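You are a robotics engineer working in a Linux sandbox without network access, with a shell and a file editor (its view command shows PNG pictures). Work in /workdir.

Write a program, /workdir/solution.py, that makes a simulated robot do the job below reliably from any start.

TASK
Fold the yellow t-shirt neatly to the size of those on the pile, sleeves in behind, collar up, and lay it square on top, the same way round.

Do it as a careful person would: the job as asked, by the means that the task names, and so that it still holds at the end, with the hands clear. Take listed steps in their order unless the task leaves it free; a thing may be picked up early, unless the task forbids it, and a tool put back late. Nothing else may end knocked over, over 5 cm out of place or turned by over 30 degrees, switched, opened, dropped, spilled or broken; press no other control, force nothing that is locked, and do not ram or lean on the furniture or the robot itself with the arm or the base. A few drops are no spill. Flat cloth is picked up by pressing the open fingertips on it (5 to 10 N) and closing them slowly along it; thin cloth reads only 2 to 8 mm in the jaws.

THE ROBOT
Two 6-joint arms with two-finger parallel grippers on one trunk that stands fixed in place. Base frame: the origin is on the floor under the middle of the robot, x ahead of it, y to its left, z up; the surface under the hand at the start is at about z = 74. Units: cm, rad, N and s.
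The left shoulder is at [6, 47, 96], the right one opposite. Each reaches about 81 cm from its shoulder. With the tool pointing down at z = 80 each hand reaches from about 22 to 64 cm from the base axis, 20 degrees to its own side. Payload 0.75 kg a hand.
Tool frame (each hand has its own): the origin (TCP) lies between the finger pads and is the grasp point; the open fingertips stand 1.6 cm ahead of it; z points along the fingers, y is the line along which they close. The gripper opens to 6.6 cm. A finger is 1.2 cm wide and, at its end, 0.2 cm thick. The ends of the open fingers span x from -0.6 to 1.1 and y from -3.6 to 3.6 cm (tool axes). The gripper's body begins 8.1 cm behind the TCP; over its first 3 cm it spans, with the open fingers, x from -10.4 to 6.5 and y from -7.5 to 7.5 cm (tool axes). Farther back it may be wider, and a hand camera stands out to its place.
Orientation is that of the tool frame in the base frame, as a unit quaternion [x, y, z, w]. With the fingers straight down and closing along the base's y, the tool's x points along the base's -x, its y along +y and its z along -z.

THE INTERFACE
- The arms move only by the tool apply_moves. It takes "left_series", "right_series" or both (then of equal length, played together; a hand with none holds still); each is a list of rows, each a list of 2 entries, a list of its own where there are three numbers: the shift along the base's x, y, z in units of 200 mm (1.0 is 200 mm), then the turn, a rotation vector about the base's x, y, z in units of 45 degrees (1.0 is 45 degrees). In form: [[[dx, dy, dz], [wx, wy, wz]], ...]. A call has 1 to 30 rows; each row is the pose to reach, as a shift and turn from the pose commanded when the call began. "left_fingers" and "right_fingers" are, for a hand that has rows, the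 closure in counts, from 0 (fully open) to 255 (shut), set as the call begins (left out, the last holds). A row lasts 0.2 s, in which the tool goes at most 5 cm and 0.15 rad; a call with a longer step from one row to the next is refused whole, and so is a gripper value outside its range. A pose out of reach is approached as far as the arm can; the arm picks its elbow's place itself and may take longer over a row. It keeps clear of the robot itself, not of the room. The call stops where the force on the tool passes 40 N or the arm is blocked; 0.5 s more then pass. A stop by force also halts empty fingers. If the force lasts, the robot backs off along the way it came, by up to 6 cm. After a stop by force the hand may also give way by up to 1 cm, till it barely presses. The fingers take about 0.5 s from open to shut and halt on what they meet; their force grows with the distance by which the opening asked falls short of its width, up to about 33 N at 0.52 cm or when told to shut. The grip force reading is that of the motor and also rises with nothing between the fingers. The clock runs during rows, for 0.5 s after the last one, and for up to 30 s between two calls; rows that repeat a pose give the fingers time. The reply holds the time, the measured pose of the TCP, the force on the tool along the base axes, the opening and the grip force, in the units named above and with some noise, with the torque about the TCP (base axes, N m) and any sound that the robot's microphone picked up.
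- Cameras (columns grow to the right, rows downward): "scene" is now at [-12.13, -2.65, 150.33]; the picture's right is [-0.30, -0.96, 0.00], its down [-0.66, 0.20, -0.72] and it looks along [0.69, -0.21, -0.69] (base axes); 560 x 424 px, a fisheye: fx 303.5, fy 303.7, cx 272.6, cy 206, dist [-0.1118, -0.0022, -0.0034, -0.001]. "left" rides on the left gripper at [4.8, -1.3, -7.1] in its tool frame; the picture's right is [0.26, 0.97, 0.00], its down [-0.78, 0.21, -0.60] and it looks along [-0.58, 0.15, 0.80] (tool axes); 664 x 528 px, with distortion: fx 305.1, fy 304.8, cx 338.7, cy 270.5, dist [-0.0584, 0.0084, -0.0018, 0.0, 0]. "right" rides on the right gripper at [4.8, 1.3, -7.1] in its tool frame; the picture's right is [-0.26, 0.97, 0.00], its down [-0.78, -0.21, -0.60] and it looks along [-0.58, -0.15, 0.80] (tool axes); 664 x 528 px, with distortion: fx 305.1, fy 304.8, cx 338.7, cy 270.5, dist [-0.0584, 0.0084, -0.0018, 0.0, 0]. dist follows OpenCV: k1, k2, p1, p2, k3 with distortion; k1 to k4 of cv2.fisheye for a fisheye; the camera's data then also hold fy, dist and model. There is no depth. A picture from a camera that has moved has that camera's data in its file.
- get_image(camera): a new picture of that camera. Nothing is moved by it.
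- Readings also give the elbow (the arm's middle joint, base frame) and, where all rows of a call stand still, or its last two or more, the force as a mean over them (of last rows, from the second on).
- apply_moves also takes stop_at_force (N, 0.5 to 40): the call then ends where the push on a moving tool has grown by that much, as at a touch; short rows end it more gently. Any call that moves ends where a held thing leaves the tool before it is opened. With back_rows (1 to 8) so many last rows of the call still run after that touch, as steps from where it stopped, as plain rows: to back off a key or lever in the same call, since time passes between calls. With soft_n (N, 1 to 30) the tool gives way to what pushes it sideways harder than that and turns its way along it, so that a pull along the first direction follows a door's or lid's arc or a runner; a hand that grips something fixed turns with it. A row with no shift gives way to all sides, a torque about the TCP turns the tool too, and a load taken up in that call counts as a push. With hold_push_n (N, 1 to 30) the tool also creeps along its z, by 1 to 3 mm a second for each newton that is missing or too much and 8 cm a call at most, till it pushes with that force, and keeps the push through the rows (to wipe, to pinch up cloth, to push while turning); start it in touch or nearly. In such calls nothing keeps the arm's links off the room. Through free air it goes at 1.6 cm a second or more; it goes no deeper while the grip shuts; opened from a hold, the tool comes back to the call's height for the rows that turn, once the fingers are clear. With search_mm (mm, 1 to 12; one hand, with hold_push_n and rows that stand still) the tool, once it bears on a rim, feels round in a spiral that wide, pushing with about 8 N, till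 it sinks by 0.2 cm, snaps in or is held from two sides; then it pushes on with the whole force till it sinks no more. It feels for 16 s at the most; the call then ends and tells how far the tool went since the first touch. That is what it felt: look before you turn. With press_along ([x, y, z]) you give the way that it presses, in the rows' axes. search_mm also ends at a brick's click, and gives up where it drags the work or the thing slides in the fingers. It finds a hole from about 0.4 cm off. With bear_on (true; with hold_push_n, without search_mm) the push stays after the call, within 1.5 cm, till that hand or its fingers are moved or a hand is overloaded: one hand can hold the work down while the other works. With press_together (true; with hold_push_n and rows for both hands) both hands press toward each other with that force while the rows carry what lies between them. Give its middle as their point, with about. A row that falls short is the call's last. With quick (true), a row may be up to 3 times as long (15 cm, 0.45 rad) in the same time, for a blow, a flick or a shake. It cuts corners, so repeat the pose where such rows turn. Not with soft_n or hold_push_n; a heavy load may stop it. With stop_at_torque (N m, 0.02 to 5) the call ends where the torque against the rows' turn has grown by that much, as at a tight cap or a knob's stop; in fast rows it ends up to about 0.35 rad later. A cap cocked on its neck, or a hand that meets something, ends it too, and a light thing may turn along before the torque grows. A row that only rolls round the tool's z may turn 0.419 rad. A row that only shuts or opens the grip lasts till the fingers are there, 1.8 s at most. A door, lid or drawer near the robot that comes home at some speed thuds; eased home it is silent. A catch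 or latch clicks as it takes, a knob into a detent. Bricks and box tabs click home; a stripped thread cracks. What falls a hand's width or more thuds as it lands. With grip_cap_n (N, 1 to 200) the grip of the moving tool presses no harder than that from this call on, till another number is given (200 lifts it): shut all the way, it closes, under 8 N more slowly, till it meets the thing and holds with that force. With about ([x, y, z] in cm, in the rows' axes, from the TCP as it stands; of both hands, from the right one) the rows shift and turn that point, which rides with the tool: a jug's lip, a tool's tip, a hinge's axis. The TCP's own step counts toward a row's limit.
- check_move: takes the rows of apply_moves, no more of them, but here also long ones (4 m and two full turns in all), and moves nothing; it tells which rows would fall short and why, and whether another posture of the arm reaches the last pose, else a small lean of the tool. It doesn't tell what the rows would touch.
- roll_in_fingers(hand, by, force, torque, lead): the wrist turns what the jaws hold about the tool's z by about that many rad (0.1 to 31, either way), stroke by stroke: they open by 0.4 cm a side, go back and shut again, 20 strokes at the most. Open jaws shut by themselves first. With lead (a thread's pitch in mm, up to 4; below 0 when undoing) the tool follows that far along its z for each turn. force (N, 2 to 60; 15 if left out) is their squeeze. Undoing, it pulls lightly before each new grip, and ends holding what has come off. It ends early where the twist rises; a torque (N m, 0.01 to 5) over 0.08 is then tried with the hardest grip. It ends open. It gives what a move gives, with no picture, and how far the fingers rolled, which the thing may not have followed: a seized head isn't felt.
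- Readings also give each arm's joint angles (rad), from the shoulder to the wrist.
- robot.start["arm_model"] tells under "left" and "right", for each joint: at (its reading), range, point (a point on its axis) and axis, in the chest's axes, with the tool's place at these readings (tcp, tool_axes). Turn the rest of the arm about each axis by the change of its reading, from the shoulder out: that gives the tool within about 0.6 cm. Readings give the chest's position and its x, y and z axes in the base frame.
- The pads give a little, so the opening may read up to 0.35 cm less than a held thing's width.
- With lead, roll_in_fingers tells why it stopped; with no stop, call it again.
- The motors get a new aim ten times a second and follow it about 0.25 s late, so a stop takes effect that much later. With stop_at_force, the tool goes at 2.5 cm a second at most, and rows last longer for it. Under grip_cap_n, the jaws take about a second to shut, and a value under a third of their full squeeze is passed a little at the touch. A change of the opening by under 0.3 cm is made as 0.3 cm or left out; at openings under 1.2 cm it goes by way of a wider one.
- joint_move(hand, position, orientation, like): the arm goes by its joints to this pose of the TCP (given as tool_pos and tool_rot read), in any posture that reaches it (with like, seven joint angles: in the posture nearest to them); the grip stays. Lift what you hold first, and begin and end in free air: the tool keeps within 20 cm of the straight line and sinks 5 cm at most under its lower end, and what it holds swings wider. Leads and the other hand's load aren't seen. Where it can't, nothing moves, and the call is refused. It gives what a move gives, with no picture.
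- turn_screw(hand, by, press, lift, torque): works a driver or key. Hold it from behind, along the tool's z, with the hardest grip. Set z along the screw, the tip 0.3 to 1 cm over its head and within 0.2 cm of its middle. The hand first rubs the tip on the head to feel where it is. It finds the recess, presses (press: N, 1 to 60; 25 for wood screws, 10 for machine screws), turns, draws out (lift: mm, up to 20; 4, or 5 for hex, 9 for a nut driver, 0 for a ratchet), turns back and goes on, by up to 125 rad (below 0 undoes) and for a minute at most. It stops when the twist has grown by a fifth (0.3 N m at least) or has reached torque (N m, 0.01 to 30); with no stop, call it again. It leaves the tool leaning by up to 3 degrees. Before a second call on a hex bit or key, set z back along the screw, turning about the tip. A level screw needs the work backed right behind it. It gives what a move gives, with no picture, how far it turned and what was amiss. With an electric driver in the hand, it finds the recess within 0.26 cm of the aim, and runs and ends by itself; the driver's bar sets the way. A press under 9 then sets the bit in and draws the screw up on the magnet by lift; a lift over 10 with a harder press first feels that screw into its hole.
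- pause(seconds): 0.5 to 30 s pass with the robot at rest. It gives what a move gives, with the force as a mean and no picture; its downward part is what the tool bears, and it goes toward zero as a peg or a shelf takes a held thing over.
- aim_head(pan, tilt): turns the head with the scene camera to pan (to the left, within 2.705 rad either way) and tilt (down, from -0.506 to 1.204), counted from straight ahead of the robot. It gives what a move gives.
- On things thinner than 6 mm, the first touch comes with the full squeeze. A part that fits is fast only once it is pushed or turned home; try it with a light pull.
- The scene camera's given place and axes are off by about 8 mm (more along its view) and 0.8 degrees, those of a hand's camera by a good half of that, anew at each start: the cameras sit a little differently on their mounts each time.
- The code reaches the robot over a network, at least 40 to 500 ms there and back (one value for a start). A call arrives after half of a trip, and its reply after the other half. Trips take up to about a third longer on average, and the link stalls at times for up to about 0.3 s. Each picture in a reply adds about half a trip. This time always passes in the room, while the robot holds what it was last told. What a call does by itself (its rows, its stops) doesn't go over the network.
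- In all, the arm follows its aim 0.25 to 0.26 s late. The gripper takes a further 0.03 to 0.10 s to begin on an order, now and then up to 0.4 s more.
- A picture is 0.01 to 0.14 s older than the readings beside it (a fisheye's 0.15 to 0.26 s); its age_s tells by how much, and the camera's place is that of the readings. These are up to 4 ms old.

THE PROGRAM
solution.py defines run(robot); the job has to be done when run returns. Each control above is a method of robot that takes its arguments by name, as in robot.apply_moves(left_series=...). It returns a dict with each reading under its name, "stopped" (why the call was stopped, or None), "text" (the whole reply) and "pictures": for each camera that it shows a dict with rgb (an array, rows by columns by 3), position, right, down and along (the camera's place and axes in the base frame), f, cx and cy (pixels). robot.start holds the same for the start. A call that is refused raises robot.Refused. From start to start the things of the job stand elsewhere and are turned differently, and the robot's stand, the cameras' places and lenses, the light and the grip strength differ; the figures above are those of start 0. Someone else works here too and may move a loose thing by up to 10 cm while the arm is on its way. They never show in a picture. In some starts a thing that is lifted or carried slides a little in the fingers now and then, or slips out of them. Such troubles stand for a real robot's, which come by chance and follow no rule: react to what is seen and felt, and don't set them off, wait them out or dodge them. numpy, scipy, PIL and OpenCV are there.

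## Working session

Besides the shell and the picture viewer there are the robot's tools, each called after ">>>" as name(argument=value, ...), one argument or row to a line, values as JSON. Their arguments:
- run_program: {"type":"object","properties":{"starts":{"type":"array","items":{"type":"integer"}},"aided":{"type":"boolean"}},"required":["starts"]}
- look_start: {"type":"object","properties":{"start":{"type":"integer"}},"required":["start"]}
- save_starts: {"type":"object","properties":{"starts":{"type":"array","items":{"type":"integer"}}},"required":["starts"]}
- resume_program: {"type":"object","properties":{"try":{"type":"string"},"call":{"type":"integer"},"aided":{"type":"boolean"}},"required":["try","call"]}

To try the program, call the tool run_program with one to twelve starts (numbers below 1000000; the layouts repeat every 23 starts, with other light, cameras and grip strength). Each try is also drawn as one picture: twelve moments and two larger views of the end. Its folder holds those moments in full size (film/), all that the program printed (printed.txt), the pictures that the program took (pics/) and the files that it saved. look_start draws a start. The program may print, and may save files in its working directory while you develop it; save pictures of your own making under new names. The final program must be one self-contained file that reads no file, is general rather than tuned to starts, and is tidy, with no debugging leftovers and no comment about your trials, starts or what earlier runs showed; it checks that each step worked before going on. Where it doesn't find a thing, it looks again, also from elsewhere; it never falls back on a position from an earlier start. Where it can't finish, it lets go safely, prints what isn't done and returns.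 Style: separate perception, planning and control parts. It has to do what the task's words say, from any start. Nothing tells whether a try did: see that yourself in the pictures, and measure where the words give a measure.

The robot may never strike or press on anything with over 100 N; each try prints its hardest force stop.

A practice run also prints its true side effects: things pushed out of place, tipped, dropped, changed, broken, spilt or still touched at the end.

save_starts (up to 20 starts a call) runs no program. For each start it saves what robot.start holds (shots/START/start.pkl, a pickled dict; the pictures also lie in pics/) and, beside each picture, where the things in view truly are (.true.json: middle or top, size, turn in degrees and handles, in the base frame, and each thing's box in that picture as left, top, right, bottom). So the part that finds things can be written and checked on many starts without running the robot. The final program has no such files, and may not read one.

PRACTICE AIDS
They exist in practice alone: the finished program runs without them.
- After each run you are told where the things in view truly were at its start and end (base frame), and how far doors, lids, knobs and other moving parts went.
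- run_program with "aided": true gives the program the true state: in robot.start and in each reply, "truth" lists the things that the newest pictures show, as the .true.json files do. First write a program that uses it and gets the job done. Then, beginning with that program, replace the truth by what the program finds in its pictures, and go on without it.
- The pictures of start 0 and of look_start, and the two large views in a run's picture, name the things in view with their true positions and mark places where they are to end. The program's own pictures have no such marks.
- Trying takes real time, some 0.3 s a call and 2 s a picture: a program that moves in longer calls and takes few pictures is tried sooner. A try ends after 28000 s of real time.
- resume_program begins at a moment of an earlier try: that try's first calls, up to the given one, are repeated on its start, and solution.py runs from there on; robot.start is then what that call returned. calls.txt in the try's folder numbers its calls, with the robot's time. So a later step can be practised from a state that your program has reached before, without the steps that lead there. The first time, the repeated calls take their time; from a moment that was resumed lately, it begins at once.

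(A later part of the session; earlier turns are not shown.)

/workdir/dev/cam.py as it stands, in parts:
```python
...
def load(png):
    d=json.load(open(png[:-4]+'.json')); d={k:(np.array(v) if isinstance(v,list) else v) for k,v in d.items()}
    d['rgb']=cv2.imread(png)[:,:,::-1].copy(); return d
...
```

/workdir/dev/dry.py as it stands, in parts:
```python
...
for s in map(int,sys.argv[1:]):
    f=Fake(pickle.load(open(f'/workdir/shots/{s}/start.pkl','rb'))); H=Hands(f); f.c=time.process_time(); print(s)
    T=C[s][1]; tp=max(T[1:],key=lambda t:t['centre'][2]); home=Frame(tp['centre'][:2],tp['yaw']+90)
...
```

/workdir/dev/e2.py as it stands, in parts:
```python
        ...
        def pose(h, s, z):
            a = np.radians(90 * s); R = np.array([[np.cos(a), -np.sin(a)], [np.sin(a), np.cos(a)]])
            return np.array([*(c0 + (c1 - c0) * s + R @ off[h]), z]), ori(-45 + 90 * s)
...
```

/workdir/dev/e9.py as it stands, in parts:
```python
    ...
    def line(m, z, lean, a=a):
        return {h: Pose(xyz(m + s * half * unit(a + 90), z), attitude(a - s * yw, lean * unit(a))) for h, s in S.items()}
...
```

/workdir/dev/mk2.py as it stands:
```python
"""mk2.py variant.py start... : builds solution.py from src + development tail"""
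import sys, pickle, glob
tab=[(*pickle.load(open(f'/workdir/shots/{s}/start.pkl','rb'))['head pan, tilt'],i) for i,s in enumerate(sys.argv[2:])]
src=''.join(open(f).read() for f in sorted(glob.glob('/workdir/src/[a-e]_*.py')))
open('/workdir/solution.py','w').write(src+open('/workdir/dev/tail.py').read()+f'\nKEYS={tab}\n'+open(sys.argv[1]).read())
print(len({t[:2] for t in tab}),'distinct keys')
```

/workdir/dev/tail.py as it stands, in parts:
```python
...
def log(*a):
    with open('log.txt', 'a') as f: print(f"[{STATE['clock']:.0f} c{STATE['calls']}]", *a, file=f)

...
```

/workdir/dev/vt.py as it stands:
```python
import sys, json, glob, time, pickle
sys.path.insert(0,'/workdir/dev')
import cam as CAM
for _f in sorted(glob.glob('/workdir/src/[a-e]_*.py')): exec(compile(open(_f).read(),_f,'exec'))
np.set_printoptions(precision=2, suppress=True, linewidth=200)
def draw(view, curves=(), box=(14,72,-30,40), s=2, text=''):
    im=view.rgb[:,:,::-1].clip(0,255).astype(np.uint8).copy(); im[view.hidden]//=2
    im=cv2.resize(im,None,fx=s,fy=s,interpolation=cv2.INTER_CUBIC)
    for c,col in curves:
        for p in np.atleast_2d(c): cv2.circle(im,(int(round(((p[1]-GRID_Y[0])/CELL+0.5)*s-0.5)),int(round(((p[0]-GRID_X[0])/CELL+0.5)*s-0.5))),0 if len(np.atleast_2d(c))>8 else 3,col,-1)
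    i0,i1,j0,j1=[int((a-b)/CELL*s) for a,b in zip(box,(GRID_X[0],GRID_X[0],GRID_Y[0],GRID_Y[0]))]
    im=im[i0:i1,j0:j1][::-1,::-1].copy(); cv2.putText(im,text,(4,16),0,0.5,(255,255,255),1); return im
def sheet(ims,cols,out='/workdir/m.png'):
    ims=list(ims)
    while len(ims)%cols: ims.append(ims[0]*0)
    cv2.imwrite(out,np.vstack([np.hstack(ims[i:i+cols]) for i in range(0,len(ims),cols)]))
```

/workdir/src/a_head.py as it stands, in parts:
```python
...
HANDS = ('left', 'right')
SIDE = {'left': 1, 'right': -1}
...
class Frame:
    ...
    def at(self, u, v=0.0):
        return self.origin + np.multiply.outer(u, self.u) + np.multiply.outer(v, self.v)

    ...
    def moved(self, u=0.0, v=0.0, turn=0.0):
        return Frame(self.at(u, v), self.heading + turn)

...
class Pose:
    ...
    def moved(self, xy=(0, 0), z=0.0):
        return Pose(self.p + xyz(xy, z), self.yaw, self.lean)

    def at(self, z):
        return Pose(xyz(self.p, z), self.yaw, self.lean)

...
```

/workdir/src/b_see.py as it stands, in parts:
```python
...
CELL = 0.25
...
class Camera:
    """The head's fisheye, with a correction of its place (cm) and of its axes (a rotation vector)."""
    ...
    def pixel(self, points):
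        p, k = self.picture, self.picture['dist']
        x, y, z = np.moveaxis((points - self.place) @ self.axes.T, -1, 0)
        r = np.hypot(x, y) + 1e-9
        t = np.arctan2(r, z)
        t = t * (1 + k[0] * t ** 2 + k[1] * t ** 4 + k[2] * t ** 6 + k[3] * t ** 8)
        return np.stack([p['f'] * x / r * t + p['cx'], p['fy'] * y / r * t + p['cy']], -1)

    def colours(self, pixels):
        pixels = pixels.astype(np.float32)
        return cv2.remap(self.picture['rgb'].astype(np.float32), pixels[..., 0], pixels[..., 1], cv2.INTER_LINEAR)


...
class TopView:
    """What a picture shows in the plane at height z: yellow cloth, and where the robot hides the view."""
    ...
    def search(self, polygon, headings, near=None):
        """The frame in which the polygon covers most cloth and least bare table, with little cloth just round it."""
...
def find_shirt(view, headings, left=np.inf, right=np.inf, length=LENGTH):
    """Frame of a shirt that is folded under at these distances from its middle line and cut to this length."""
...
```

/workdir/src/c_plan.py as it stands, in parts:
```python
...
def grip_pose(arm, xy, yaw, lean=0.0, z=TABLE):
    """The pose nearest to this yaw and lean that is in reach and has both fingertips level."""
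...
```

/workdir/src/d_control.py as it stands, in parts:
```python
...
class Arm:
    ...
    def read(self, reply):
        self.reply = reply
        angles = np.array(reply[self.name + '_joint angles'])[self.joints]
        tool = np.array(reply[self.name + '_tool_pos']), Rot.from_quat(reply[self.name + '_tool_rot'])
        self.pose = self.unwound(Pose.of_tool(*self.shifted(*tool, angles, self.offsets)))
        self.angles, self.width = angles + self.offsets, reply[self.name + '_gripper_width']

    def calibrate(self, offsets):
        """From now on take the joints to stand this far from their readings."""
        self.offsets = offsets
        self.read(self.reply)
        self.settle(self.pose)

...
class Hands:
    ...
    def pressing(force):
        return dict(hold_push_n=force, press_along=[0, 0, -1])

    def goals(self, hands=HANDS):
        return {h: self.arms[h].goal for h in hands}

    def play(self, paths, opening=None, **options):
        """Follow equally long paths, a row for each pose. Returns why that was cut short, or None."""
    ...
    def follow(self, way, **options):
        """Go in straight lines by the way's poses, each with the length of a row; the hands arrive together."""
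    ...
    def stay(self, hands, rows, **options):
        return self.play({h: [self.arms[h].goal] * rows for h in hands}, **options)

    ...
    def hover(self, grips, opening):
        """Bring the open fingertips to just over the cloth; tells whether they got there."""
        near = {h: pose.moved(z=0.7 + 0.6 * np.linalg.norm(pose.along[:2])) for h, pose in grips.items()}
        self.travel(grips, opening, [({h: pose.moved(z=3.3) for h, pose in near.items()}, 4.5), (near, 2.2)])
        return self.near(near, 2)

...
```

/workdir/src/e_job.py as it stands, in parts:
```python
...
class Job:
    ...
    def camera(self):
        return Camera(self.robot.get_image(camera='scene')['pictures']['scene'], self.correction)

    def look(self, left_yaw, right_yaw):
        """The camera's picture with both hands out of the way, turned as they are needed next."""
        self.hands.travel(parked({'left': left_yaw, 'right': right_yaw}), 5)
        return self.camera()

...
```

View /workdir/m1.png

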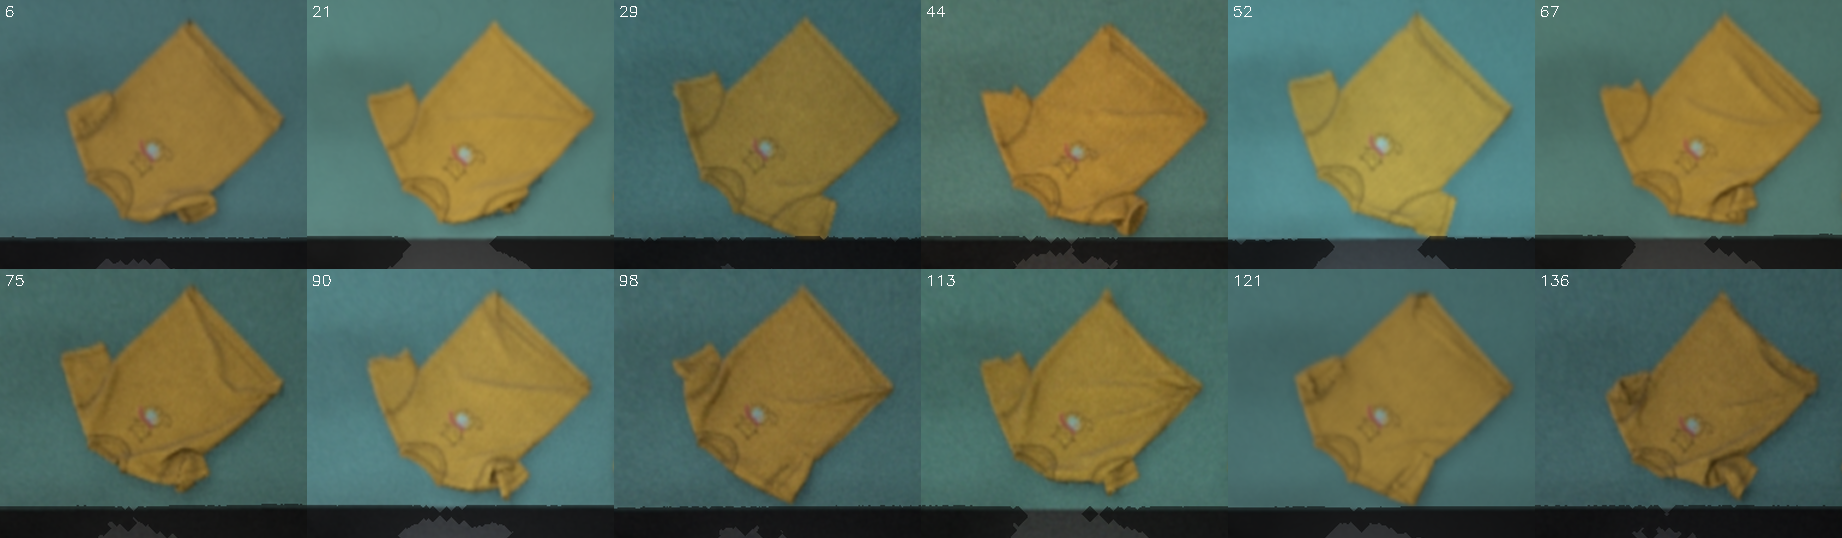

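View /workdir/m2.png

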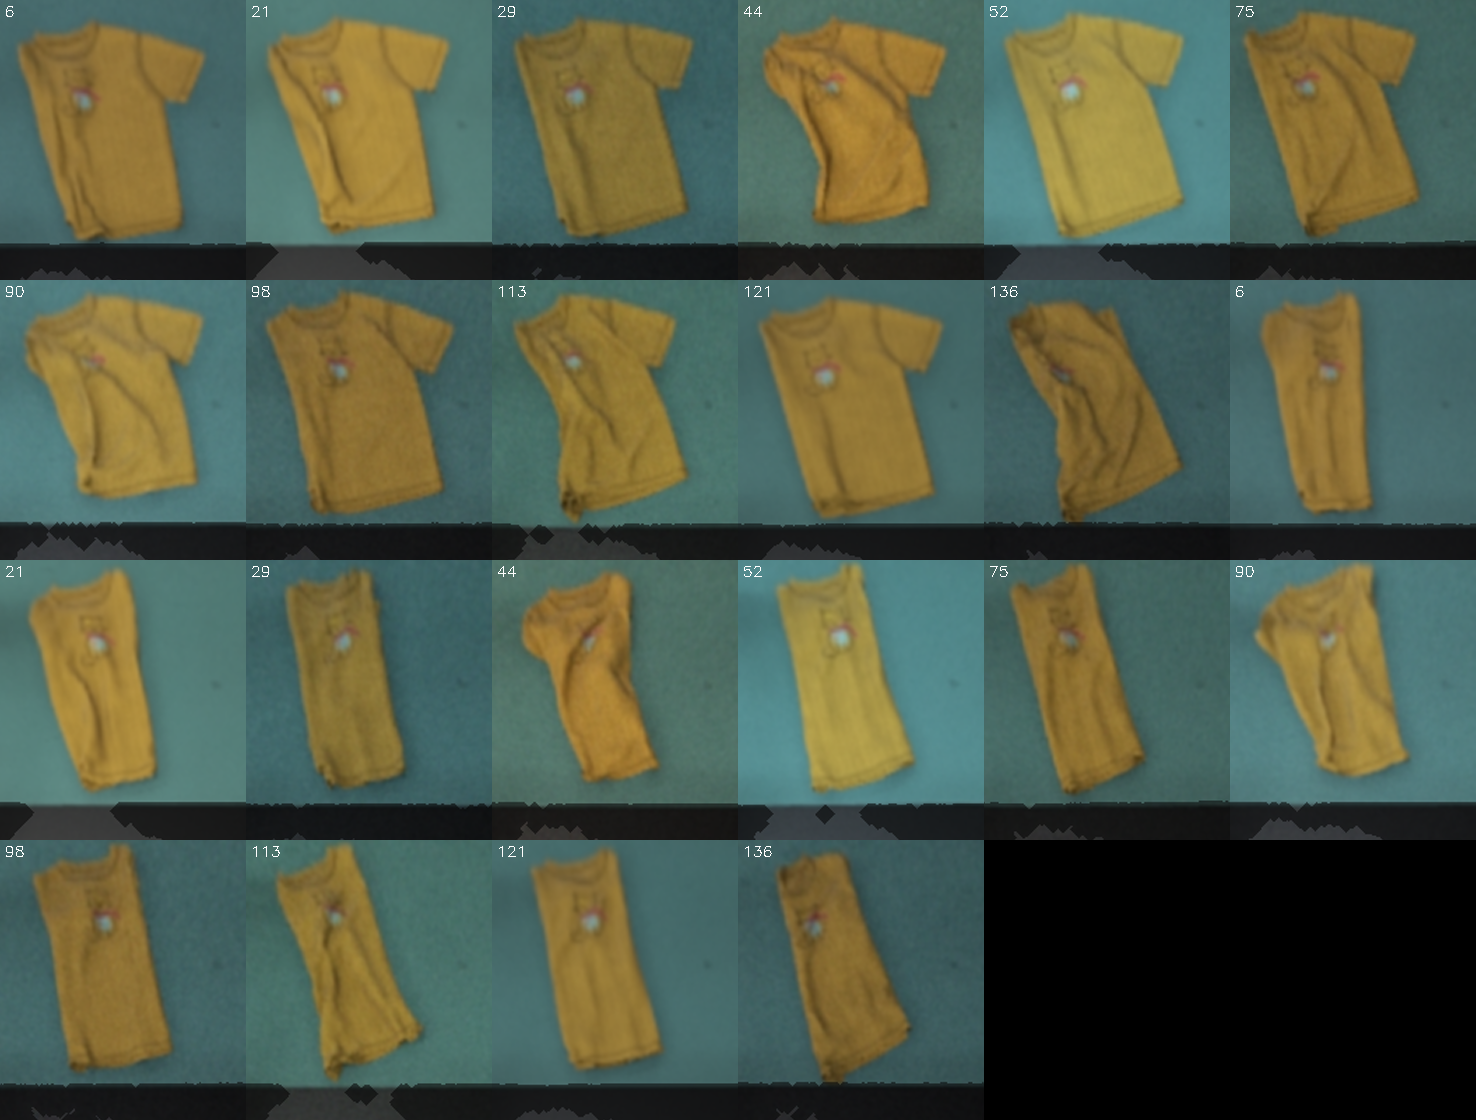

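View /workdir/m3.png

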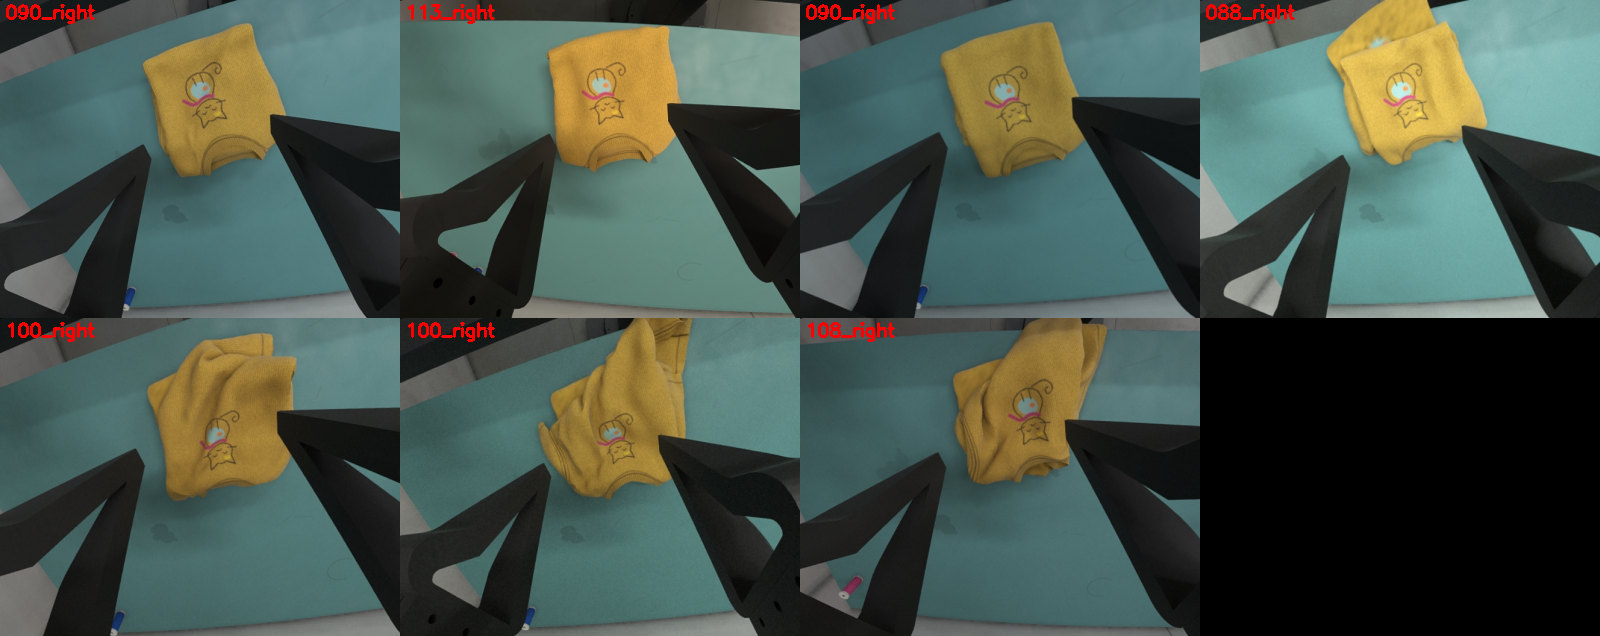

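```bash
cd /workdir; for s in 21 121 136 113 6; do echo "== $s"; grep -E "STOP|push|pile" runs/026_start$s/log.txt | sed -e 's/stopped in row \([0-9]*\) .*limit at \([0-9]*\) N.*| r/row \1 \2N r/' | cut -c1-170 | tail -n +2; done; sed -n 44,52p runs/026_start21/calls.txt | cut -c1-400
```

```text
== 21
[90 c44] pile (35.3,-26.9,-9) true [ 0.2 -0.5 -0.5] true [ 0.6 -1.2 -3.5]
[90 c44] push way 90 len 9.9 drift -0 turn 5 aside -1.0 lean 26 depth 9.5
[98 c49] STOP row 3 40N r [ 35.3 -34.6  74.4] e[0. 0. 0.] y82 l25 w6.6
[101 c52] pile (35.2,-24.5,-1) true [ 0.1 -0.5 -0.7] true [ 0.7 -1.1 -2.7]
[101 c52] push way 90 len 6.4 drift 0 turn 0 aside -0.0 lean 26 depth 8.7
[110 c58] STOP row 3 40N r [ 35.2 -29.7  74.4] e[0. 0. 0.] y89 l26 w6.6
[113 c61] pile (33.6,-19.5,7) true [ 0.  -0.4 -1.2] true [ 0.6 -0.8 -3.2]
[113 c61] push way -90 len 10.9 drift 2 turn -4 aside 0.3 lean 26 depth 9.5
[130 c71] pile (35.2,-26.3,9) true [-0.1 -0.8 -0.4] true [ 0.6 -0.6 -2.4]
[130 c71] push way 90 len 8.1 drift -6 turn -7 aside 2.4 lean 26 depth 7.9
[147 c81] pile (34.0,-17.2,13) true [-0.1 -0.5 -0.8] true [ 0.5 -0.3 -2.8]
[149 c83] pile (34.0,-17.2,13) true [-0.1 -0.5 -0.8] true [ 0.5 -0.3 -2.8]
[172 c93] packet neck [ 8.8 -0.2] centre [-1.  -0.1] corners [  5.7  10.1  -9.5   9.1  -9.6  -7.8   7.9 -10.4] hem [ 5.7  7.3  5.2 -3.5] top 81.6 pile moved [-0.1 -0.5 -0
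== 121
[94 c44] pile (36.6,-29.0,-5) true [ 0.2 -0.3  0. ] true [ 0.7 -0.9 -3. ]
[94 c44] push way 90 len 10.8 drift 2 turn 4 aside -0.9 lean 26 depth 9.5
[103 c50] STOP row 3 40N r [ 37.1 -33.9  74.4] e[0. 0. 0.] y86 l26 w6.58
[107 c53] pile (36.6,-24.3,-1) true [ 0.1 -0.3 -0.2] true [ 0.7 -0.8 -3.2]
[107 c53] push way 90 len 6.1 drift 0 turn 0 aside -0.0 lean 26 depth 8.7
[120 c62] pile (35.8,-17.5,2) true [ 0.1 -0.2 -0.8] true [ 0.7 -0.7 -2.8]
[122 c64] pile (35.8,-17.5,2) true [ 0.1 -0.2 -0.8] true [ 0.7 -0.7 -2.8]
[142 c73] pile (35.8,-17.5,2) true [ 0.1 -0.2 -0.9] true [ 0.7 -0.7 -2.9]
[166 c83] packet neck [8.5 2.1] centre [-2.9  2.5] corners [  5.4  11.  -16.3  13.1  -3.9 -13.3  11.   -3.3] hem [-13.6  15.5   1.8   9.5] top 82.3 pile moved [ 0.1 -0.2 
== 136
[110 c44] pile (35.1,-27.1,-10) true [ 0.3 -0.3 -0.4] true [ 0.8 -1.  -3.4]
[110 c44] push way 90 len 10.2 drift 0 turn 6 aside -1.0 lean 26 depth 9.5
[120 c49] STOP row 3 49N r [ 34.9 -34.5  74.4] e[0. 0. 0.] y83 l25 w6.59
[124 c52] pile (34.9,-24.4,-3) true [ 0.3 -0.4 -0.4] true [ 0.8 -0.9 -2.4]
[124 c52] push way 90 len 6.2 drift 0 turn 0 aside -0.0 lean 26 depth 8.7
[134 c57] STOP row 3 40N r [ 35.  -30.1  74.5] e[0. 0. 0.] y87 l26 w6.59
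[139 c60] pile (34.9,-20.3,4) true [ 0.1 -0.3 -0.3] true [ 0.8 -0.7 -2.3]
[139 c60] push way 90 len 3.3 drift -8 turn -1 aside 1.8 lean 26 depth 7.9
[148 c65] STOP row 3 40N r [ 34.5 -27.7  74.9] e[0. 0. 0.] y93 l26 w6.59
[153 c68] pile (34.5,-16.8,9) true [ 0.1 -0.4 -0. ] true [ 0.7 -0.3 -2. ]
[155 c70] pile (34.5,-16.8,9) true [ 0.1 -0.4 -0.1] true [ 0.7 -0.3 -2.1]
[172 c75] STOP left hand : row 29 (row 29: the arm would meet the robot's body; short by 1.2 cm and 0.0 rad) l [27.2 11.7 77.3] e[0. 0. 0.] y-70 l34 w0.5 | r [29.9  1.4 7
[179 c79] pile (34.5,-16.8,9) true [ 0.1 -0.4 -0.1] true [ 0.7 -0.3 -2.1]
[206 c89] packet neck [4.7 3.2] centre [-4.5  3.7] corners [-12.5  15.7 -15.6   7.8   6.5  -8.3   7.5   7.7] hem [-14.9  12.    1.1   9.3] top 81.9 pile moved [ 0.1 -0.4 
== 113
[98 c44] pile (35.1,-27.2,-9) true [ 0.3 -0.2 -0.6] true [ 0.8 -0.9 -3.6]
[98 c44] push way 90 len 9.9 drift 0 turn 5 aside -1.0 lean 26 depth 9.5
[113 c53] pile (34.8,-20.3,4) true [ 0.1 -0.3 -0.8] true [ 0.8 -0.7 -2.8]
[113 c53] push way 90 len 3.4 drift -5 turn -1 aside 1.3 lean 26 depth 9.6
[125 c61] pile (34.6,-17.6,10) true [ 0.1 -0.3 -1. ] true [ 0.8 -0.4 -3. ]
[125 c61] push way -90 len 5.9 drift 2 turn -4 aside 0.8 lean 26 depth 9.5
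[144 c71] pile (35.9,-23.0,11) true [ 0.1 -0.5  0.2] true [ 0.8 -0.3 -1.8]
[144 c71] push way 90 len 6.0 drift -0 turn -7 aside 2.0 lean 26 depth 8.8
[163 c81] pile (34.9,-16.3,13) true [ 0.1 -0.4 -0.1] true [ 0.8 -0.1 -2.1]
== 6
[110 c44] pile (36.5,-29.0,-5) true [ 0.3 -0.3  0. ] true [ 0.8 -1.  -3. ]
[110 c44] push way 90 len 10.8 drift 2 turn 3 aside -0.8 lean 26 depth 9.5
[126 c53] pile (36.7,-21.5,-0) true [ 0.3 -0.4 -0.9] true [ 0.9 -0.8 -2.9]
[126 c53] push way 90 len 3.3 drift 0 turn 0 aside -0.0 lean 26 depth 9.4
[140 c61] pile (35.9,-18.4,2) true [ 0.2 -0.4 -0.4] true [ 0.9 -0.8 -2.4]
[142 c63] pile (35.9,-18.4,2) true [ 0.2 -0.4 -0.4] true [ 0.9 -0.8 -2.4]
[171 c73] packet neck [9.3 0.9] centre [-0.4  0. ] corners [ 6.4 10.7 -9.4  7.8 -8.9 -7.6  9.3 -8.4] hem [ 7.9  3.6  5.8 -4.4] top 81.3 pile moved [-0.5 -0.2  1.6]
44 90.2 s get_image
45 93.1 s apply_moves
46 94.6 s apply_moves
47 95.4 s apply_moves
48 96.4 s apply_moves
49 97.8 s apply_moves
50 99.3 s apply_moves
51 101.1 s apply_moves
52 101.2 s get_image
```

```bash
cd /workdir/dev; cat > lay.py <<'E'
from vt import *
import vt
GRID_X, GRID_Y = np.arange(10, 100, CELL), np.arange(-80, 70, CELL)
ims=[]
for s in range(23):
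    st=pickle.load(open(f'/workdir/shots/{s}/start.pkl','rb'))
    cam=Camera(st['pictures']['scene'])
    xy=np.stack(np.meshgrid(GRID_X,GRID_Y,indexing='ij'),-1)
    im=cam.colours(cam.pixel(np.dstack([xy,np.full(xy.shape[:2],74.2)])))[::-1,::-1,::-1].clip(0,255).astype(np.uint8).copy()
    for x in range(20,100,20): cv2.line(im,(0,int((100-x)*4)),(600,int((100-x)*4)),(255,255,255),1)
    for y in range(-60,70,20): cv2.line(im,(int((70-y)*4),0),(int((70-y)*4),360),(255,255,255) if y else (0,0,255),1)
    im=cv2.resize(im,None,fx=.62,fy=.62,interpolation=cv2.INTER_AREA); cv2.putText(im,str(s),(4,16),0,0.6,(0,255,255),2); ims.append(im)
sheet(ims,5)
E
python lay.py
```

```text
(no output)
```

View /workdir/m.png

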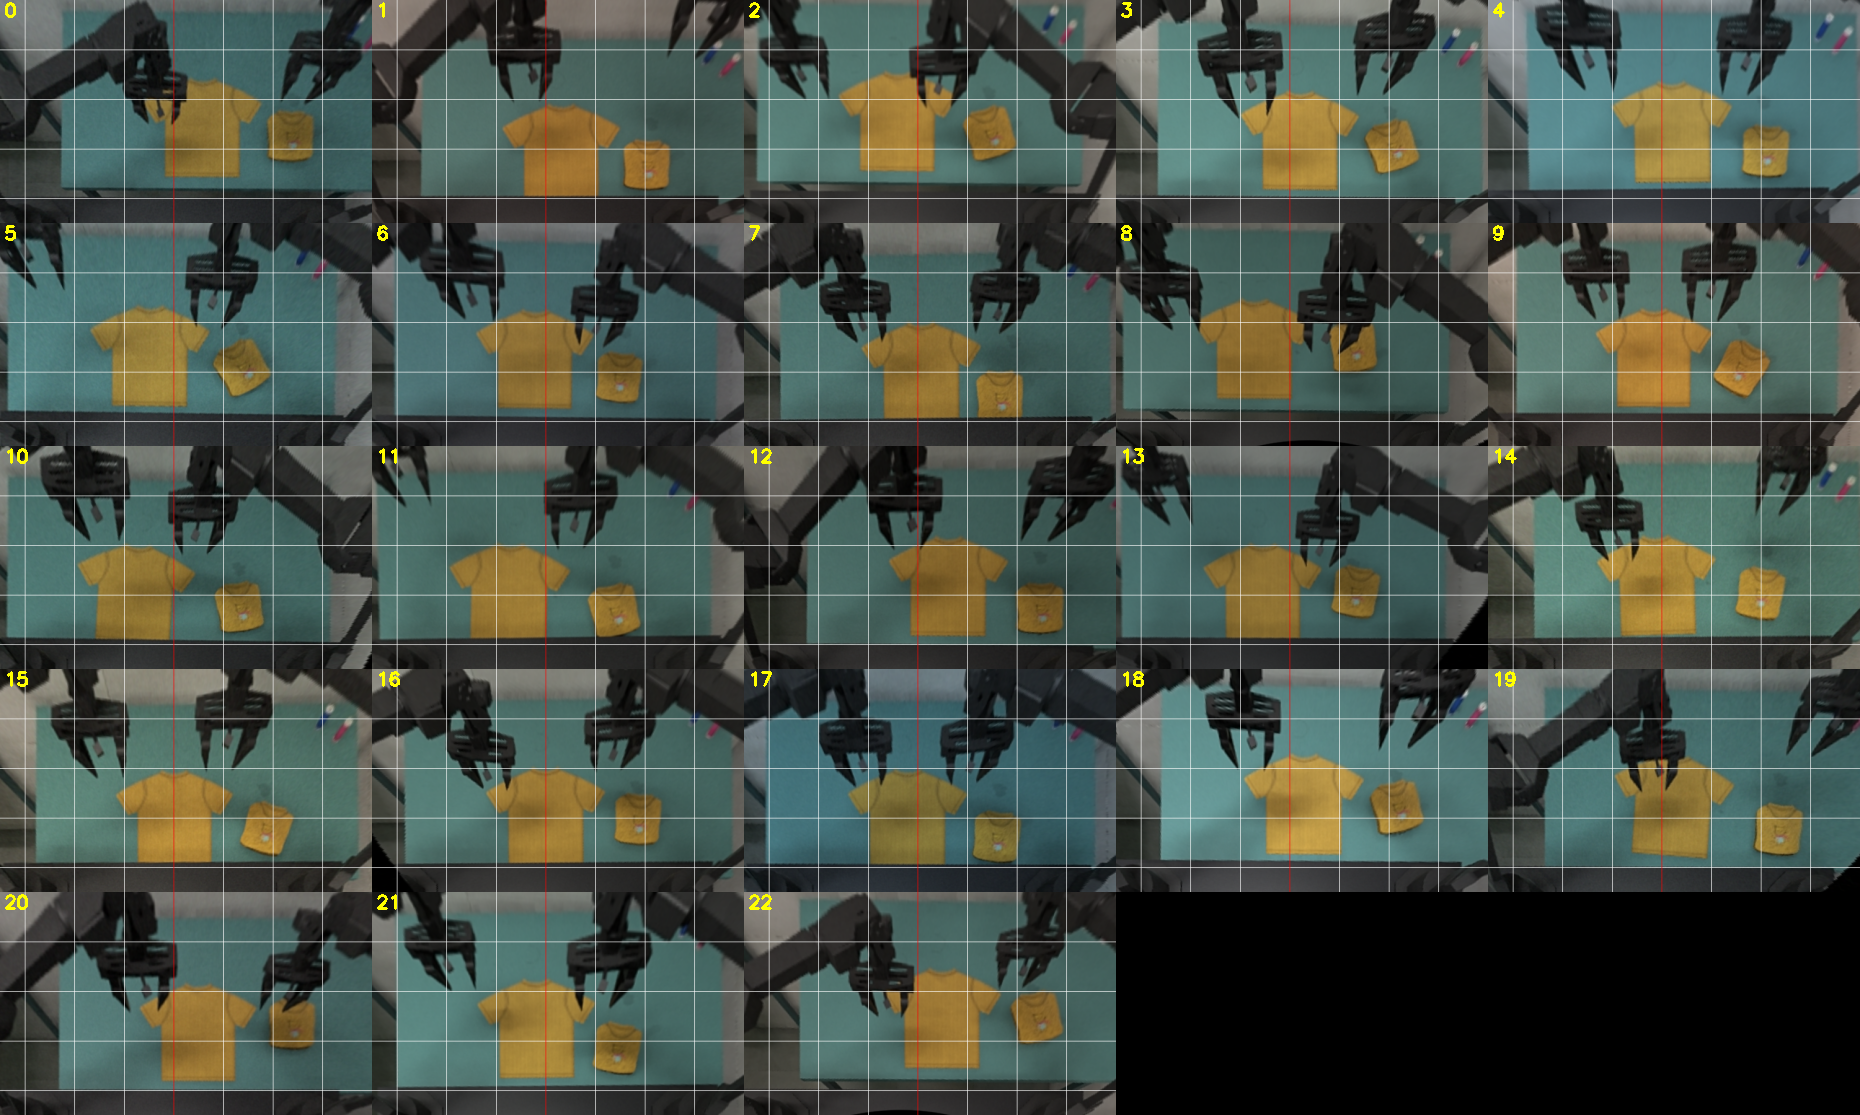

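```bash
cd /workdir; cat > dev/pw.py <<'E'
import re,sys,glob
for run in sys.argv[1:]:
    for d in sorted(glob.glob(f'/workdir/runs/{run}_start*'),key=lambda d:int(d.split('start')[1])):
        try: L=open(d+'/log.txt').read().split('\n')
        except: continue
        out=[]; 
        for l in L:
            if ' pinch ' in l: out.append('/'.join(f'{float(w):.2f}' for w in re.findall(r' w([\d.]+)',l))+'(l'+','.join(re.findall(r' l(\d+) w',l))+')')
            if ' laid ' in l: out.append('>'+'/'.join(f'{float(w):.2f}' for w in re.findall(r' w([\d.]+)',l)))
            m=re.search(r'shirt .* top ([\d.]+)',l)
            if m and out: out.append(f'[{float(m[1])-74.15:.1f}]')
        print(run,d.split('start')[1].ljust(3),' '.join(out))
E
python dev/pw.py 021 022 023 024 026 | cut -c1-170; grep -h laid runs/026_start*/log.txt | awk 'NR%4==1' | head -4 | cut -c1-150
```

```text
021 0   0.35/0.42(l1,0) >0.34/0.42 [2.0] 0.40/0.62(l8,8) >0.38/0.50 [3.1] 0.50/0.46(l26,8) >0.50/0.46 [3.2] 0.56/0.70(l35,36) >0.56/0.45
021 1   0.39/0.45(l1,0) >0.34/0.42 [1.8] 0.42/0.64(l8,10) >0.39/0.50 [3.8] 0.39/0.64(l28,8) >0.39/0.64 [3.8] 0.62/0.45(l35,40)
021 2   0.44/0.39(l0,1) >0.39/0.36 [2.2] 0.39/0.68(l8,8) >0.36/0.52 [3.6] 0.42/0.60(l28,8) >0.42/0.49 [2.9] 0.68/0.34(l36,37) >0.73/0.34
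021 5   0.37/0.37(l0,1) >0.37/0.37 [2.5] 0.44/0.48(l8,14) >0.37/0.41 [2.9] 0.44/0.65(l26,9) >0.41/0.61 [3.3] 0.54/0.48(l35,38) >0.54/0.44
021 7   0.39/0.36(l0,0) >0.39/0.36 [1.8] 0.42/0.44(l8,10) >0.39/0.36 [4.0] 0.36/0.62(l26,8) >0.36/0.60 [3.3] 0.62/0.52(l35,40) >0.55/0.52
021 8   0.35/0.35(l0,1) >0.35/0.35 [2.1] 0.43/0.62(l8,14) >0.43/0.39 [3.2] 0.35/0.74(l32,8) >0.35/0.70 [2.8] 0.74/0.66(l36,43) >0.74/0.62
021 9   0.44/0.32(l0,1) >0.40/0.28 [2.8] 0.36/0.64(l8,14) >0.36/0.64 [3.1] 0.36/0.68(l26,8) >0.36/0.64 [3.0] 0.64/0.68(l35,40) >0.52/0.68
021 11  0.37/0.31(l0,0) >0.34/0.31 [2.3] 0.40/0.68(l8,16) >0.40/0.47 [3.4] 0.34/0.68(l28,8) >0.34/0.65 [3.2] 0.47/0.50(l35,36) >0.47/0.50
021 12  0.38/0.45(l1,1) >0.35/0.45 [1.9] 0.42/0.68(l8,14) >0.42/0.45 [3.2] 0.45/0.45(l22,9) >0.42/0.42 [3.8] 0.50/0.25(l35,38) >0.47/0.23
021 13  0.33/0.43(l1,1) >0.32/0.42 [1.9] 0.43/0.73(l8,12) >0.40/0.69 [3.5] 0.42/0.70(l26,8) >0.40/0.70
021 20  0.42/0.40(l0,1) >0.42/0.38 [1.8] 0.40/0.70(l9,12) >0.40/0.53 [3.6] 0.42/0.61(l22,9) >0.35/0.50 [3.6] 0.62/0.00(l36,39)
021 21  0.41/0.41(l0,0) >0.39/0.37 [2.4] 0.41/0.53(l8,14) >0.39/0.46 [3.9] 0.39/0.18(l20,8)
022 0   
023 0   
024 0   0.22/0.24(l0,0) >0.21/0.19 [2.8] 0.30/0.38(l8,17) >0.30/0.37 [2.0] 0.38/0.46(l32,8) >0.38/0.46 [2.5] 0.56/0.66(l35,38) >0.51/0.66
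024 1   0.34/0.36(l8,10) >0.31/0.34 [2.8] 0.39/0.39(l8,1) >0.39/0.36 [2.8] 0.39/0.45(l32,8) >0.39/0.45 [2.6] 0.70/0.73(l35,36) >0.70/0.70
024 2   0.26/0.26(l0,0) >0.26/0.26 [2.8] 0.39/0.44(l8,8) >0.39/0.39 [2.2] 0.47/0.42(l32,8) >0.49/0.42 [2.8] 0.57/0.55(l36,36) >0.57/0.52
024 5   0.75/0.34(l0,1) >0.31/0.31 [2.4] 0.34/0.65(l8,16) >0.34/0.44 [2.6] 0.44/0.41(l34,8) >0.37/0.41 [2.6] 0.82/0.54(l35,43) >0.41/0.51
024 7   0.26/0.31(l8,10) >0.23/0.31 [3.1] 0.34/0.60(l8,2) >0.34/0.52 [3.5] 0.36/0.47(l32,9) >0.36/0.44 [3.6] 0.68/0.62(l35,43)
024 8   0.39/0.23(l0,0) >0.35/0.23 [2.9] 0.43/0.00(l8,26)
024 9   0.28/0.32(l0,16) >0.24/0.32 [2.6] 0.68/0.44(l8,13) >0.36/0.36 [2.5] 0.44/0.40(l32,8) >0.44/0.36 [3.0] 0.60/0.56(l35,50) >0.56/0.52
024 11  0.34/0.34(l10,8) >0.31/0.31 [3.1] 0.40/0.00(l8,20) [3.0] 0.43/0.00(l9,16) [3.0] 0.43/0.00(l8,16) [3.0] 0.40/0.00(l8,16)
024 12  0.35/0.25(l0,1) >0.35/0.25 [3.0] 0.40/0.47(l8,14) >0.40/0.42 [3.5] 0.40/0.65(l34,8) >0.35/0.60 [3.3] 0.75/0.72(l35,40) >0.70/0.68
024 13  0.23/0.00(l14,10) [1.6] [1.6] [1.6]
024 20  0.26/0.32(l0,1) >0.24/0.27 [2.6] 0.42/0.42(l8,18) >0.38/0.37 [2.8] 0.35/0.38(l36,9) >0.35/0.38 [2.6] 0.70/0.22(l35,44) >0.38/0.22
024 21  0.30/0.32(l0,1) >0.28/0.32 [2.8] 0.35/0.64(l8,1) >0.35/0.41 [2.8] 0.39/0.32(l33,8) >0.39/0.30 [2.6] 0.64/0.69(l35,39) >0.64/0.67
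026 6   0.26/0.24(l0,0) >0.26/0.22 [2.6] 0.29/0.35(l8,30) >0.29/0.34 [2.4] 0.43/0.42(l34,6) >0.45/0.38 [2.8] 0.58/0.77(l36,38) >0.54/0.70
026 21  0.21/0.32(l0,1) >0.21/0.28 [2.6] 0.30/0.30(l9,26) >0.30/0.25 [3.5] 0.46/0.32(l34,6) >0.48/0.32 [2.9] 0.71/0.76(l36,37) >0.67/0.48
026 29  0.32/0.35(l0,0) >0.28/0.35 [1.8] 0.38/0.38(l8,18) >0.38/0.35 [2.4] 0.35/0.38(l32,6) >0.35/0.35 [2.5] 0.59/0.77(l35,37) >0.59/0.66
026 44  0.22/0.31(l1,0) >0.22/0.31 [3.2] 0.37/0.25(l8,20) >0.37/0.25 [4.2] 0.43/0.43(l39,6) >0.43/0.43
026 52  0.30/0.27(l0,0) >0.29/0.25 [1.8] 0.44/0.40(l8,18) >0.42/0.38 [2.3] 0.46/0.36(l36,6) >0.46/0.34 [2.4] 0.59/0.55(l35,39) >0.57/0.53
026 67  0.36/0.36(l0,0) >0.32/0.36 [3.1] 0.42/0.18(l8,16)
026 75  0.27/0.24(l0,0) >0.24/0.24 [3.0] 0.48/0.48(l8,24) >0.41/0.44 [2.6] 0.44/0.51(l30,6) >0.48/0.48
026 90  0.24/0.32(l0,1) >0.22/0.30 [3.1] 0.38/0.26(l8,18) >0.38/0.24 [3.8] 0.37/0.49(l42,7) >0.37/0.48
026 98  0.22/0.23(l0,0) >0.21/0.18 [2.4] 0.43/0.37(l8,22) >0.41/0.36 [2.4] 0.39/0.44(l34,6) >0.37/0.41 [2.8] 0.53/0.54(l36,37) >0.52/0.52 0.54/0.65(l35,36) >0.52/0.58
026 113 0.23/0.20(l0,0) >0.20/0.20 [2.8] 0.31/0.47(l8,12) >0.31/0.43 [4.8] 0.39/0.39(l32,6) >0.35/0.35
026 121 0.25/0.31(l0,0) >0.22/0.31 [2.1] 0.42/0.48(l8,18) >0.42/0.42 [2.3] 0.42/0.42(l34,6) >0.42/0.42 [2.5] 0.81/0.81(l35,39) >0.78/0.53 0.34/0.42(l35,35) >0.34/0.36
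026 136 0.21/0.42(l0,1) >0.21/0.34 [3.6] 0.29/0.46(l8,12) >0.29/0.44 [4.1] 0.69/0.32(l30,6) >0.67/0.29 [3.0] 0.50/0.82(l35,41) >0.50/0.44 0.61/0.67(l36,37) >0.27/0.40
[38 c19] laid l [64.3  7.5 74.9] e[-0.6  0.2 -1. ] y-135 l32 w0.2 | r [ 45.6 -11.5  76. ] e[-0.6 -0.1  0. ] y45 l1 w0.2
[64 c30] laid l [55.9 23.3 74.8] e[-0.6 -0.2 -0.5] y-163 l3 w0.42 | r [26.7 14.  75.3] e[-0.1 -0.5 -0.1] y16 l18 w0.42
[42 c19] laid l [64.3  7.4 75.3] e[-0.6  0.1 -0.7] y-136 l32 w0.21 | r [ 45.7 -11.5  75.8] e[-0.5 -0.2 -0.2] y45 l1 w0.34
[199 c85] laid l [39.5 -9.4 79.7] e[-0.3  0.4 -0.7] y-81 l34 w0.27 | r [ 41.4 -21.9  80.8] e[-0.4 -0.1  0.5] y99 l35 w0.4
```

```bash
cd /workdir; for r in 021 024; do for d in $(ls -d runs/${r}_start* | sort -t t -k3 -n); do echo -n "$d "; grep " shirt " $d/log.txt | sed -n 2p | cut -d' ' -f3- | cut -c1-100; done; done; cd dev; python st.py 021 6 1.0 1; cp ../m.png ../m1.png; python st.py 024 6 1.0 1; python -c "
import cv2,numpy as np
cv2.imwrite('/workdir/m.png',np.vstack([cv2.imread('/workdir/m1.png'),cv2.imread('/workdir/m.png')]))"; ls ../runs/021_start0
```

```text
runs/021_start0 shirt (31.0,22.2,134) neck err [-0.5 -0.1] top 76.2 open 0.91
runs/021_start1 shirt (32.2,20.6,134) neck err [-0.5 -0.2] top 76.0 open 0.89
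runs/021_start2 shirt (31.2,21.8,134) neck err [-0.3 -0.3] top 76.4 open 0.88
runs/021_start5 shirt (31.3,21.9,135) neck err [-0.2  0.1] top 76.7 open 0.9
runs/021_start7 shirt (32.2,21.3,134) neck err [-0.2 -0.2] top 76.0 open 0.89
runs/021_start8 shirt (32.7,21.9,134) neck err [-0.2 -0.5] top 76.3 open 0.92
runs/021_start9 shirt (31.9,22.1,134) neck err [-0.3  0.1] top 76.9 open 0.89
runs/021_start11 shirt (34.9,22.1,131) neck err [-0.3 -0.5] top 76.5 open 0.86
runs/021_start12 shirt (31.0,21.8,136) neck err [-0.3  0.2] top 76.1 open 0.86
runs/021_start13 shirt (32.5,20.4,135) neck err [-0.1 -0.2] top 76.1 open 0.88
runs/021_start20 shirt (33.2,23.1,130) neck err [-0.2  0. ] top 75.9 open 0.93
runs/021_start21 shirt (31.6,21.3,136) neck err [-0.   1.3] top 76.6 open 0.87
runs/024_start0 shirt (29.9,24.8,134) neck err [-0.6 -0.1] top 76.9 open 0.97
runs/024_start1 shirt (32.0,21.3,132) neck err [-0.5  0.2] top 77.0 open 1.0
runs/024_start2 shirt (29.8,23.1,135) neck err [-0.3  0. ] top 76.9 open 0.99
runs/024_start5 shirt (32.6,22.6,133) neck err [-0.1  0.3] top 76.6 open 0.87
runs/024_start7 shirt (30.9,22.0,134) neck err [-0.2  0.1] top 77.3 open 0.87
runs/024_start8 shirt (32.5,23.1,138) neck err [-0.2 -0.6] top 77.1 open 0.78
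runs/024_start9 shirt (34.0,23.9,130) neck err [0.1 5.7] top 76.8 open 0.88
runs/024_start11 shirt (33.6,20.8,134) neck err [-0.4  0. ] top 77.3 open 0.83
runs/024_start12 shirt (33.8,24.5,130) neck err [-0.4  0.1] top 77.2 open 0.82
runs/024_start13 shirt (57.5,8.1,-3) neck err [-0.   0.2] top 75.8 open 1.0
runs/024_start20 shirt (34.8,24.3,130) neck err [-0.3 -0. ] top 76.8 open 0.89
runs/024_start21 shirt (30.3,21.1,134) neck err [-0.2  2. ] top 76.9 open 0.92
calls.txt
corr.npy
corr_true.npy
film
film.png
log.txt
pics
printed.txt
solution.py
```

View /workdir/m.png

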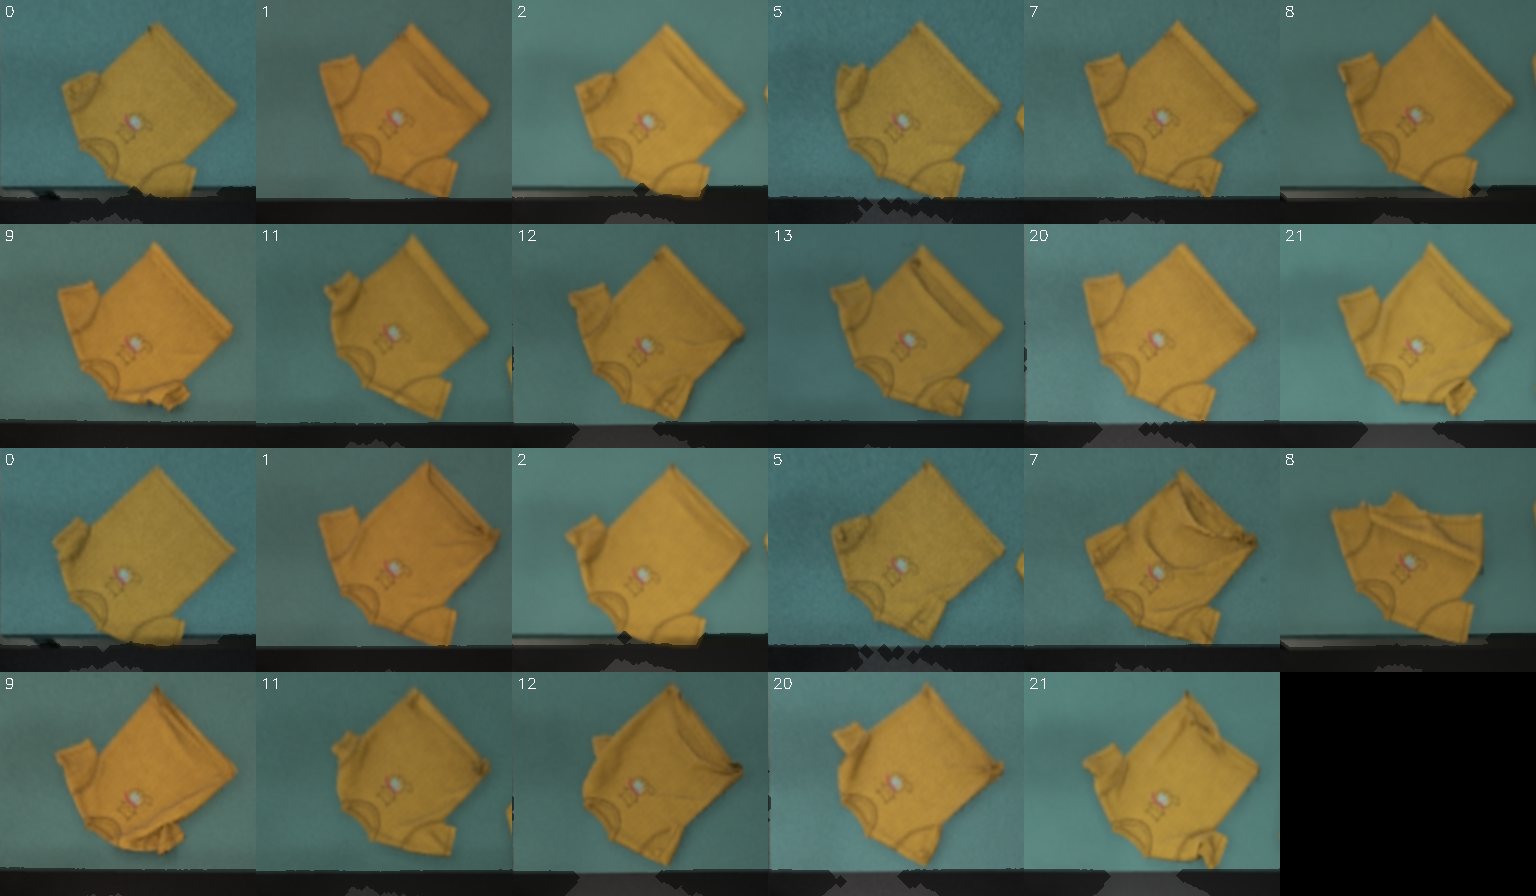

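```bash
cd /workdir/dev; cat > w7.py <<'E'
USE_TRUTH = False
def variant(v): return dict(V=v)
def close_up(job): pass
def do(self):
    self.calibrate(); H = self.hands; rng = np.random.default_rng(V)
    shirt = find_shirt(TopView(self.look(-180, 180)), range(-30, 31, 6))
    combos = [(f, c, o) for f in (4, 6.5, 9.5) for c, o in ((30, 5), (7, 5), (200, 5), (30, 6.6), (30, 3.6), (7, 6.6))]
    for k, i in enumerate(rng.permutation(18)):
        force, cap, opening = combos[i]
        u = (-36, -30, -24)[k % 3] + rng.uniform(-.7, .7)
        grips = {h: grip_pose(self.arms[h], shirt.at(u, SIDE[h] * (8 + rng.uniform(-.7, .7))), shirt.heading - SIDE[h] * 170, -6) for h in HANDS}
        if k == 0: H.hover(grips, opening)
        else: H.follow([({h: p.moved(z=3) for h, p in grips.items()}, 4), ({h: p.moved(z=0.75) for h, p in grips.items()}, 1.5)], opening=opening, grip_cap_n=200)
        press = H.pressing(force)
        H.play({h: [p.at(H.arms[h].goal.p[2])] * 4 for h, p in grips.items()}, **press)
        st = H.stay(grips, 12 if cap == 7 else 6, opening=0, grip_cap_n=cap, **press)
        w0 = [a.width for a in self.arms.values()]
        if cap == 7 or st: H.stay(grips, 2, opening=0, grip_cap_n=30)
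        log('TRIAL', k, round(u), force, cap, opening, *w0, *[a.width for a in self.arms.values()], int(bool(st)), *[round(a.pose.p[2], 2) for a in self.arms.values()])
        H.stay(grips, 3, opening=opening, grip_cap_n=200, **H.pressing(3))
        H.follow([({h: p.moved(z=3) for h, p in H.goals().items()}, 3)])
    self.look(-180, 180)
Job.do = do
E
python mk2.py w7.py 21 44 67 9 6 29 3 4 5 12 18 19
```

```text
12 distinct keys
```

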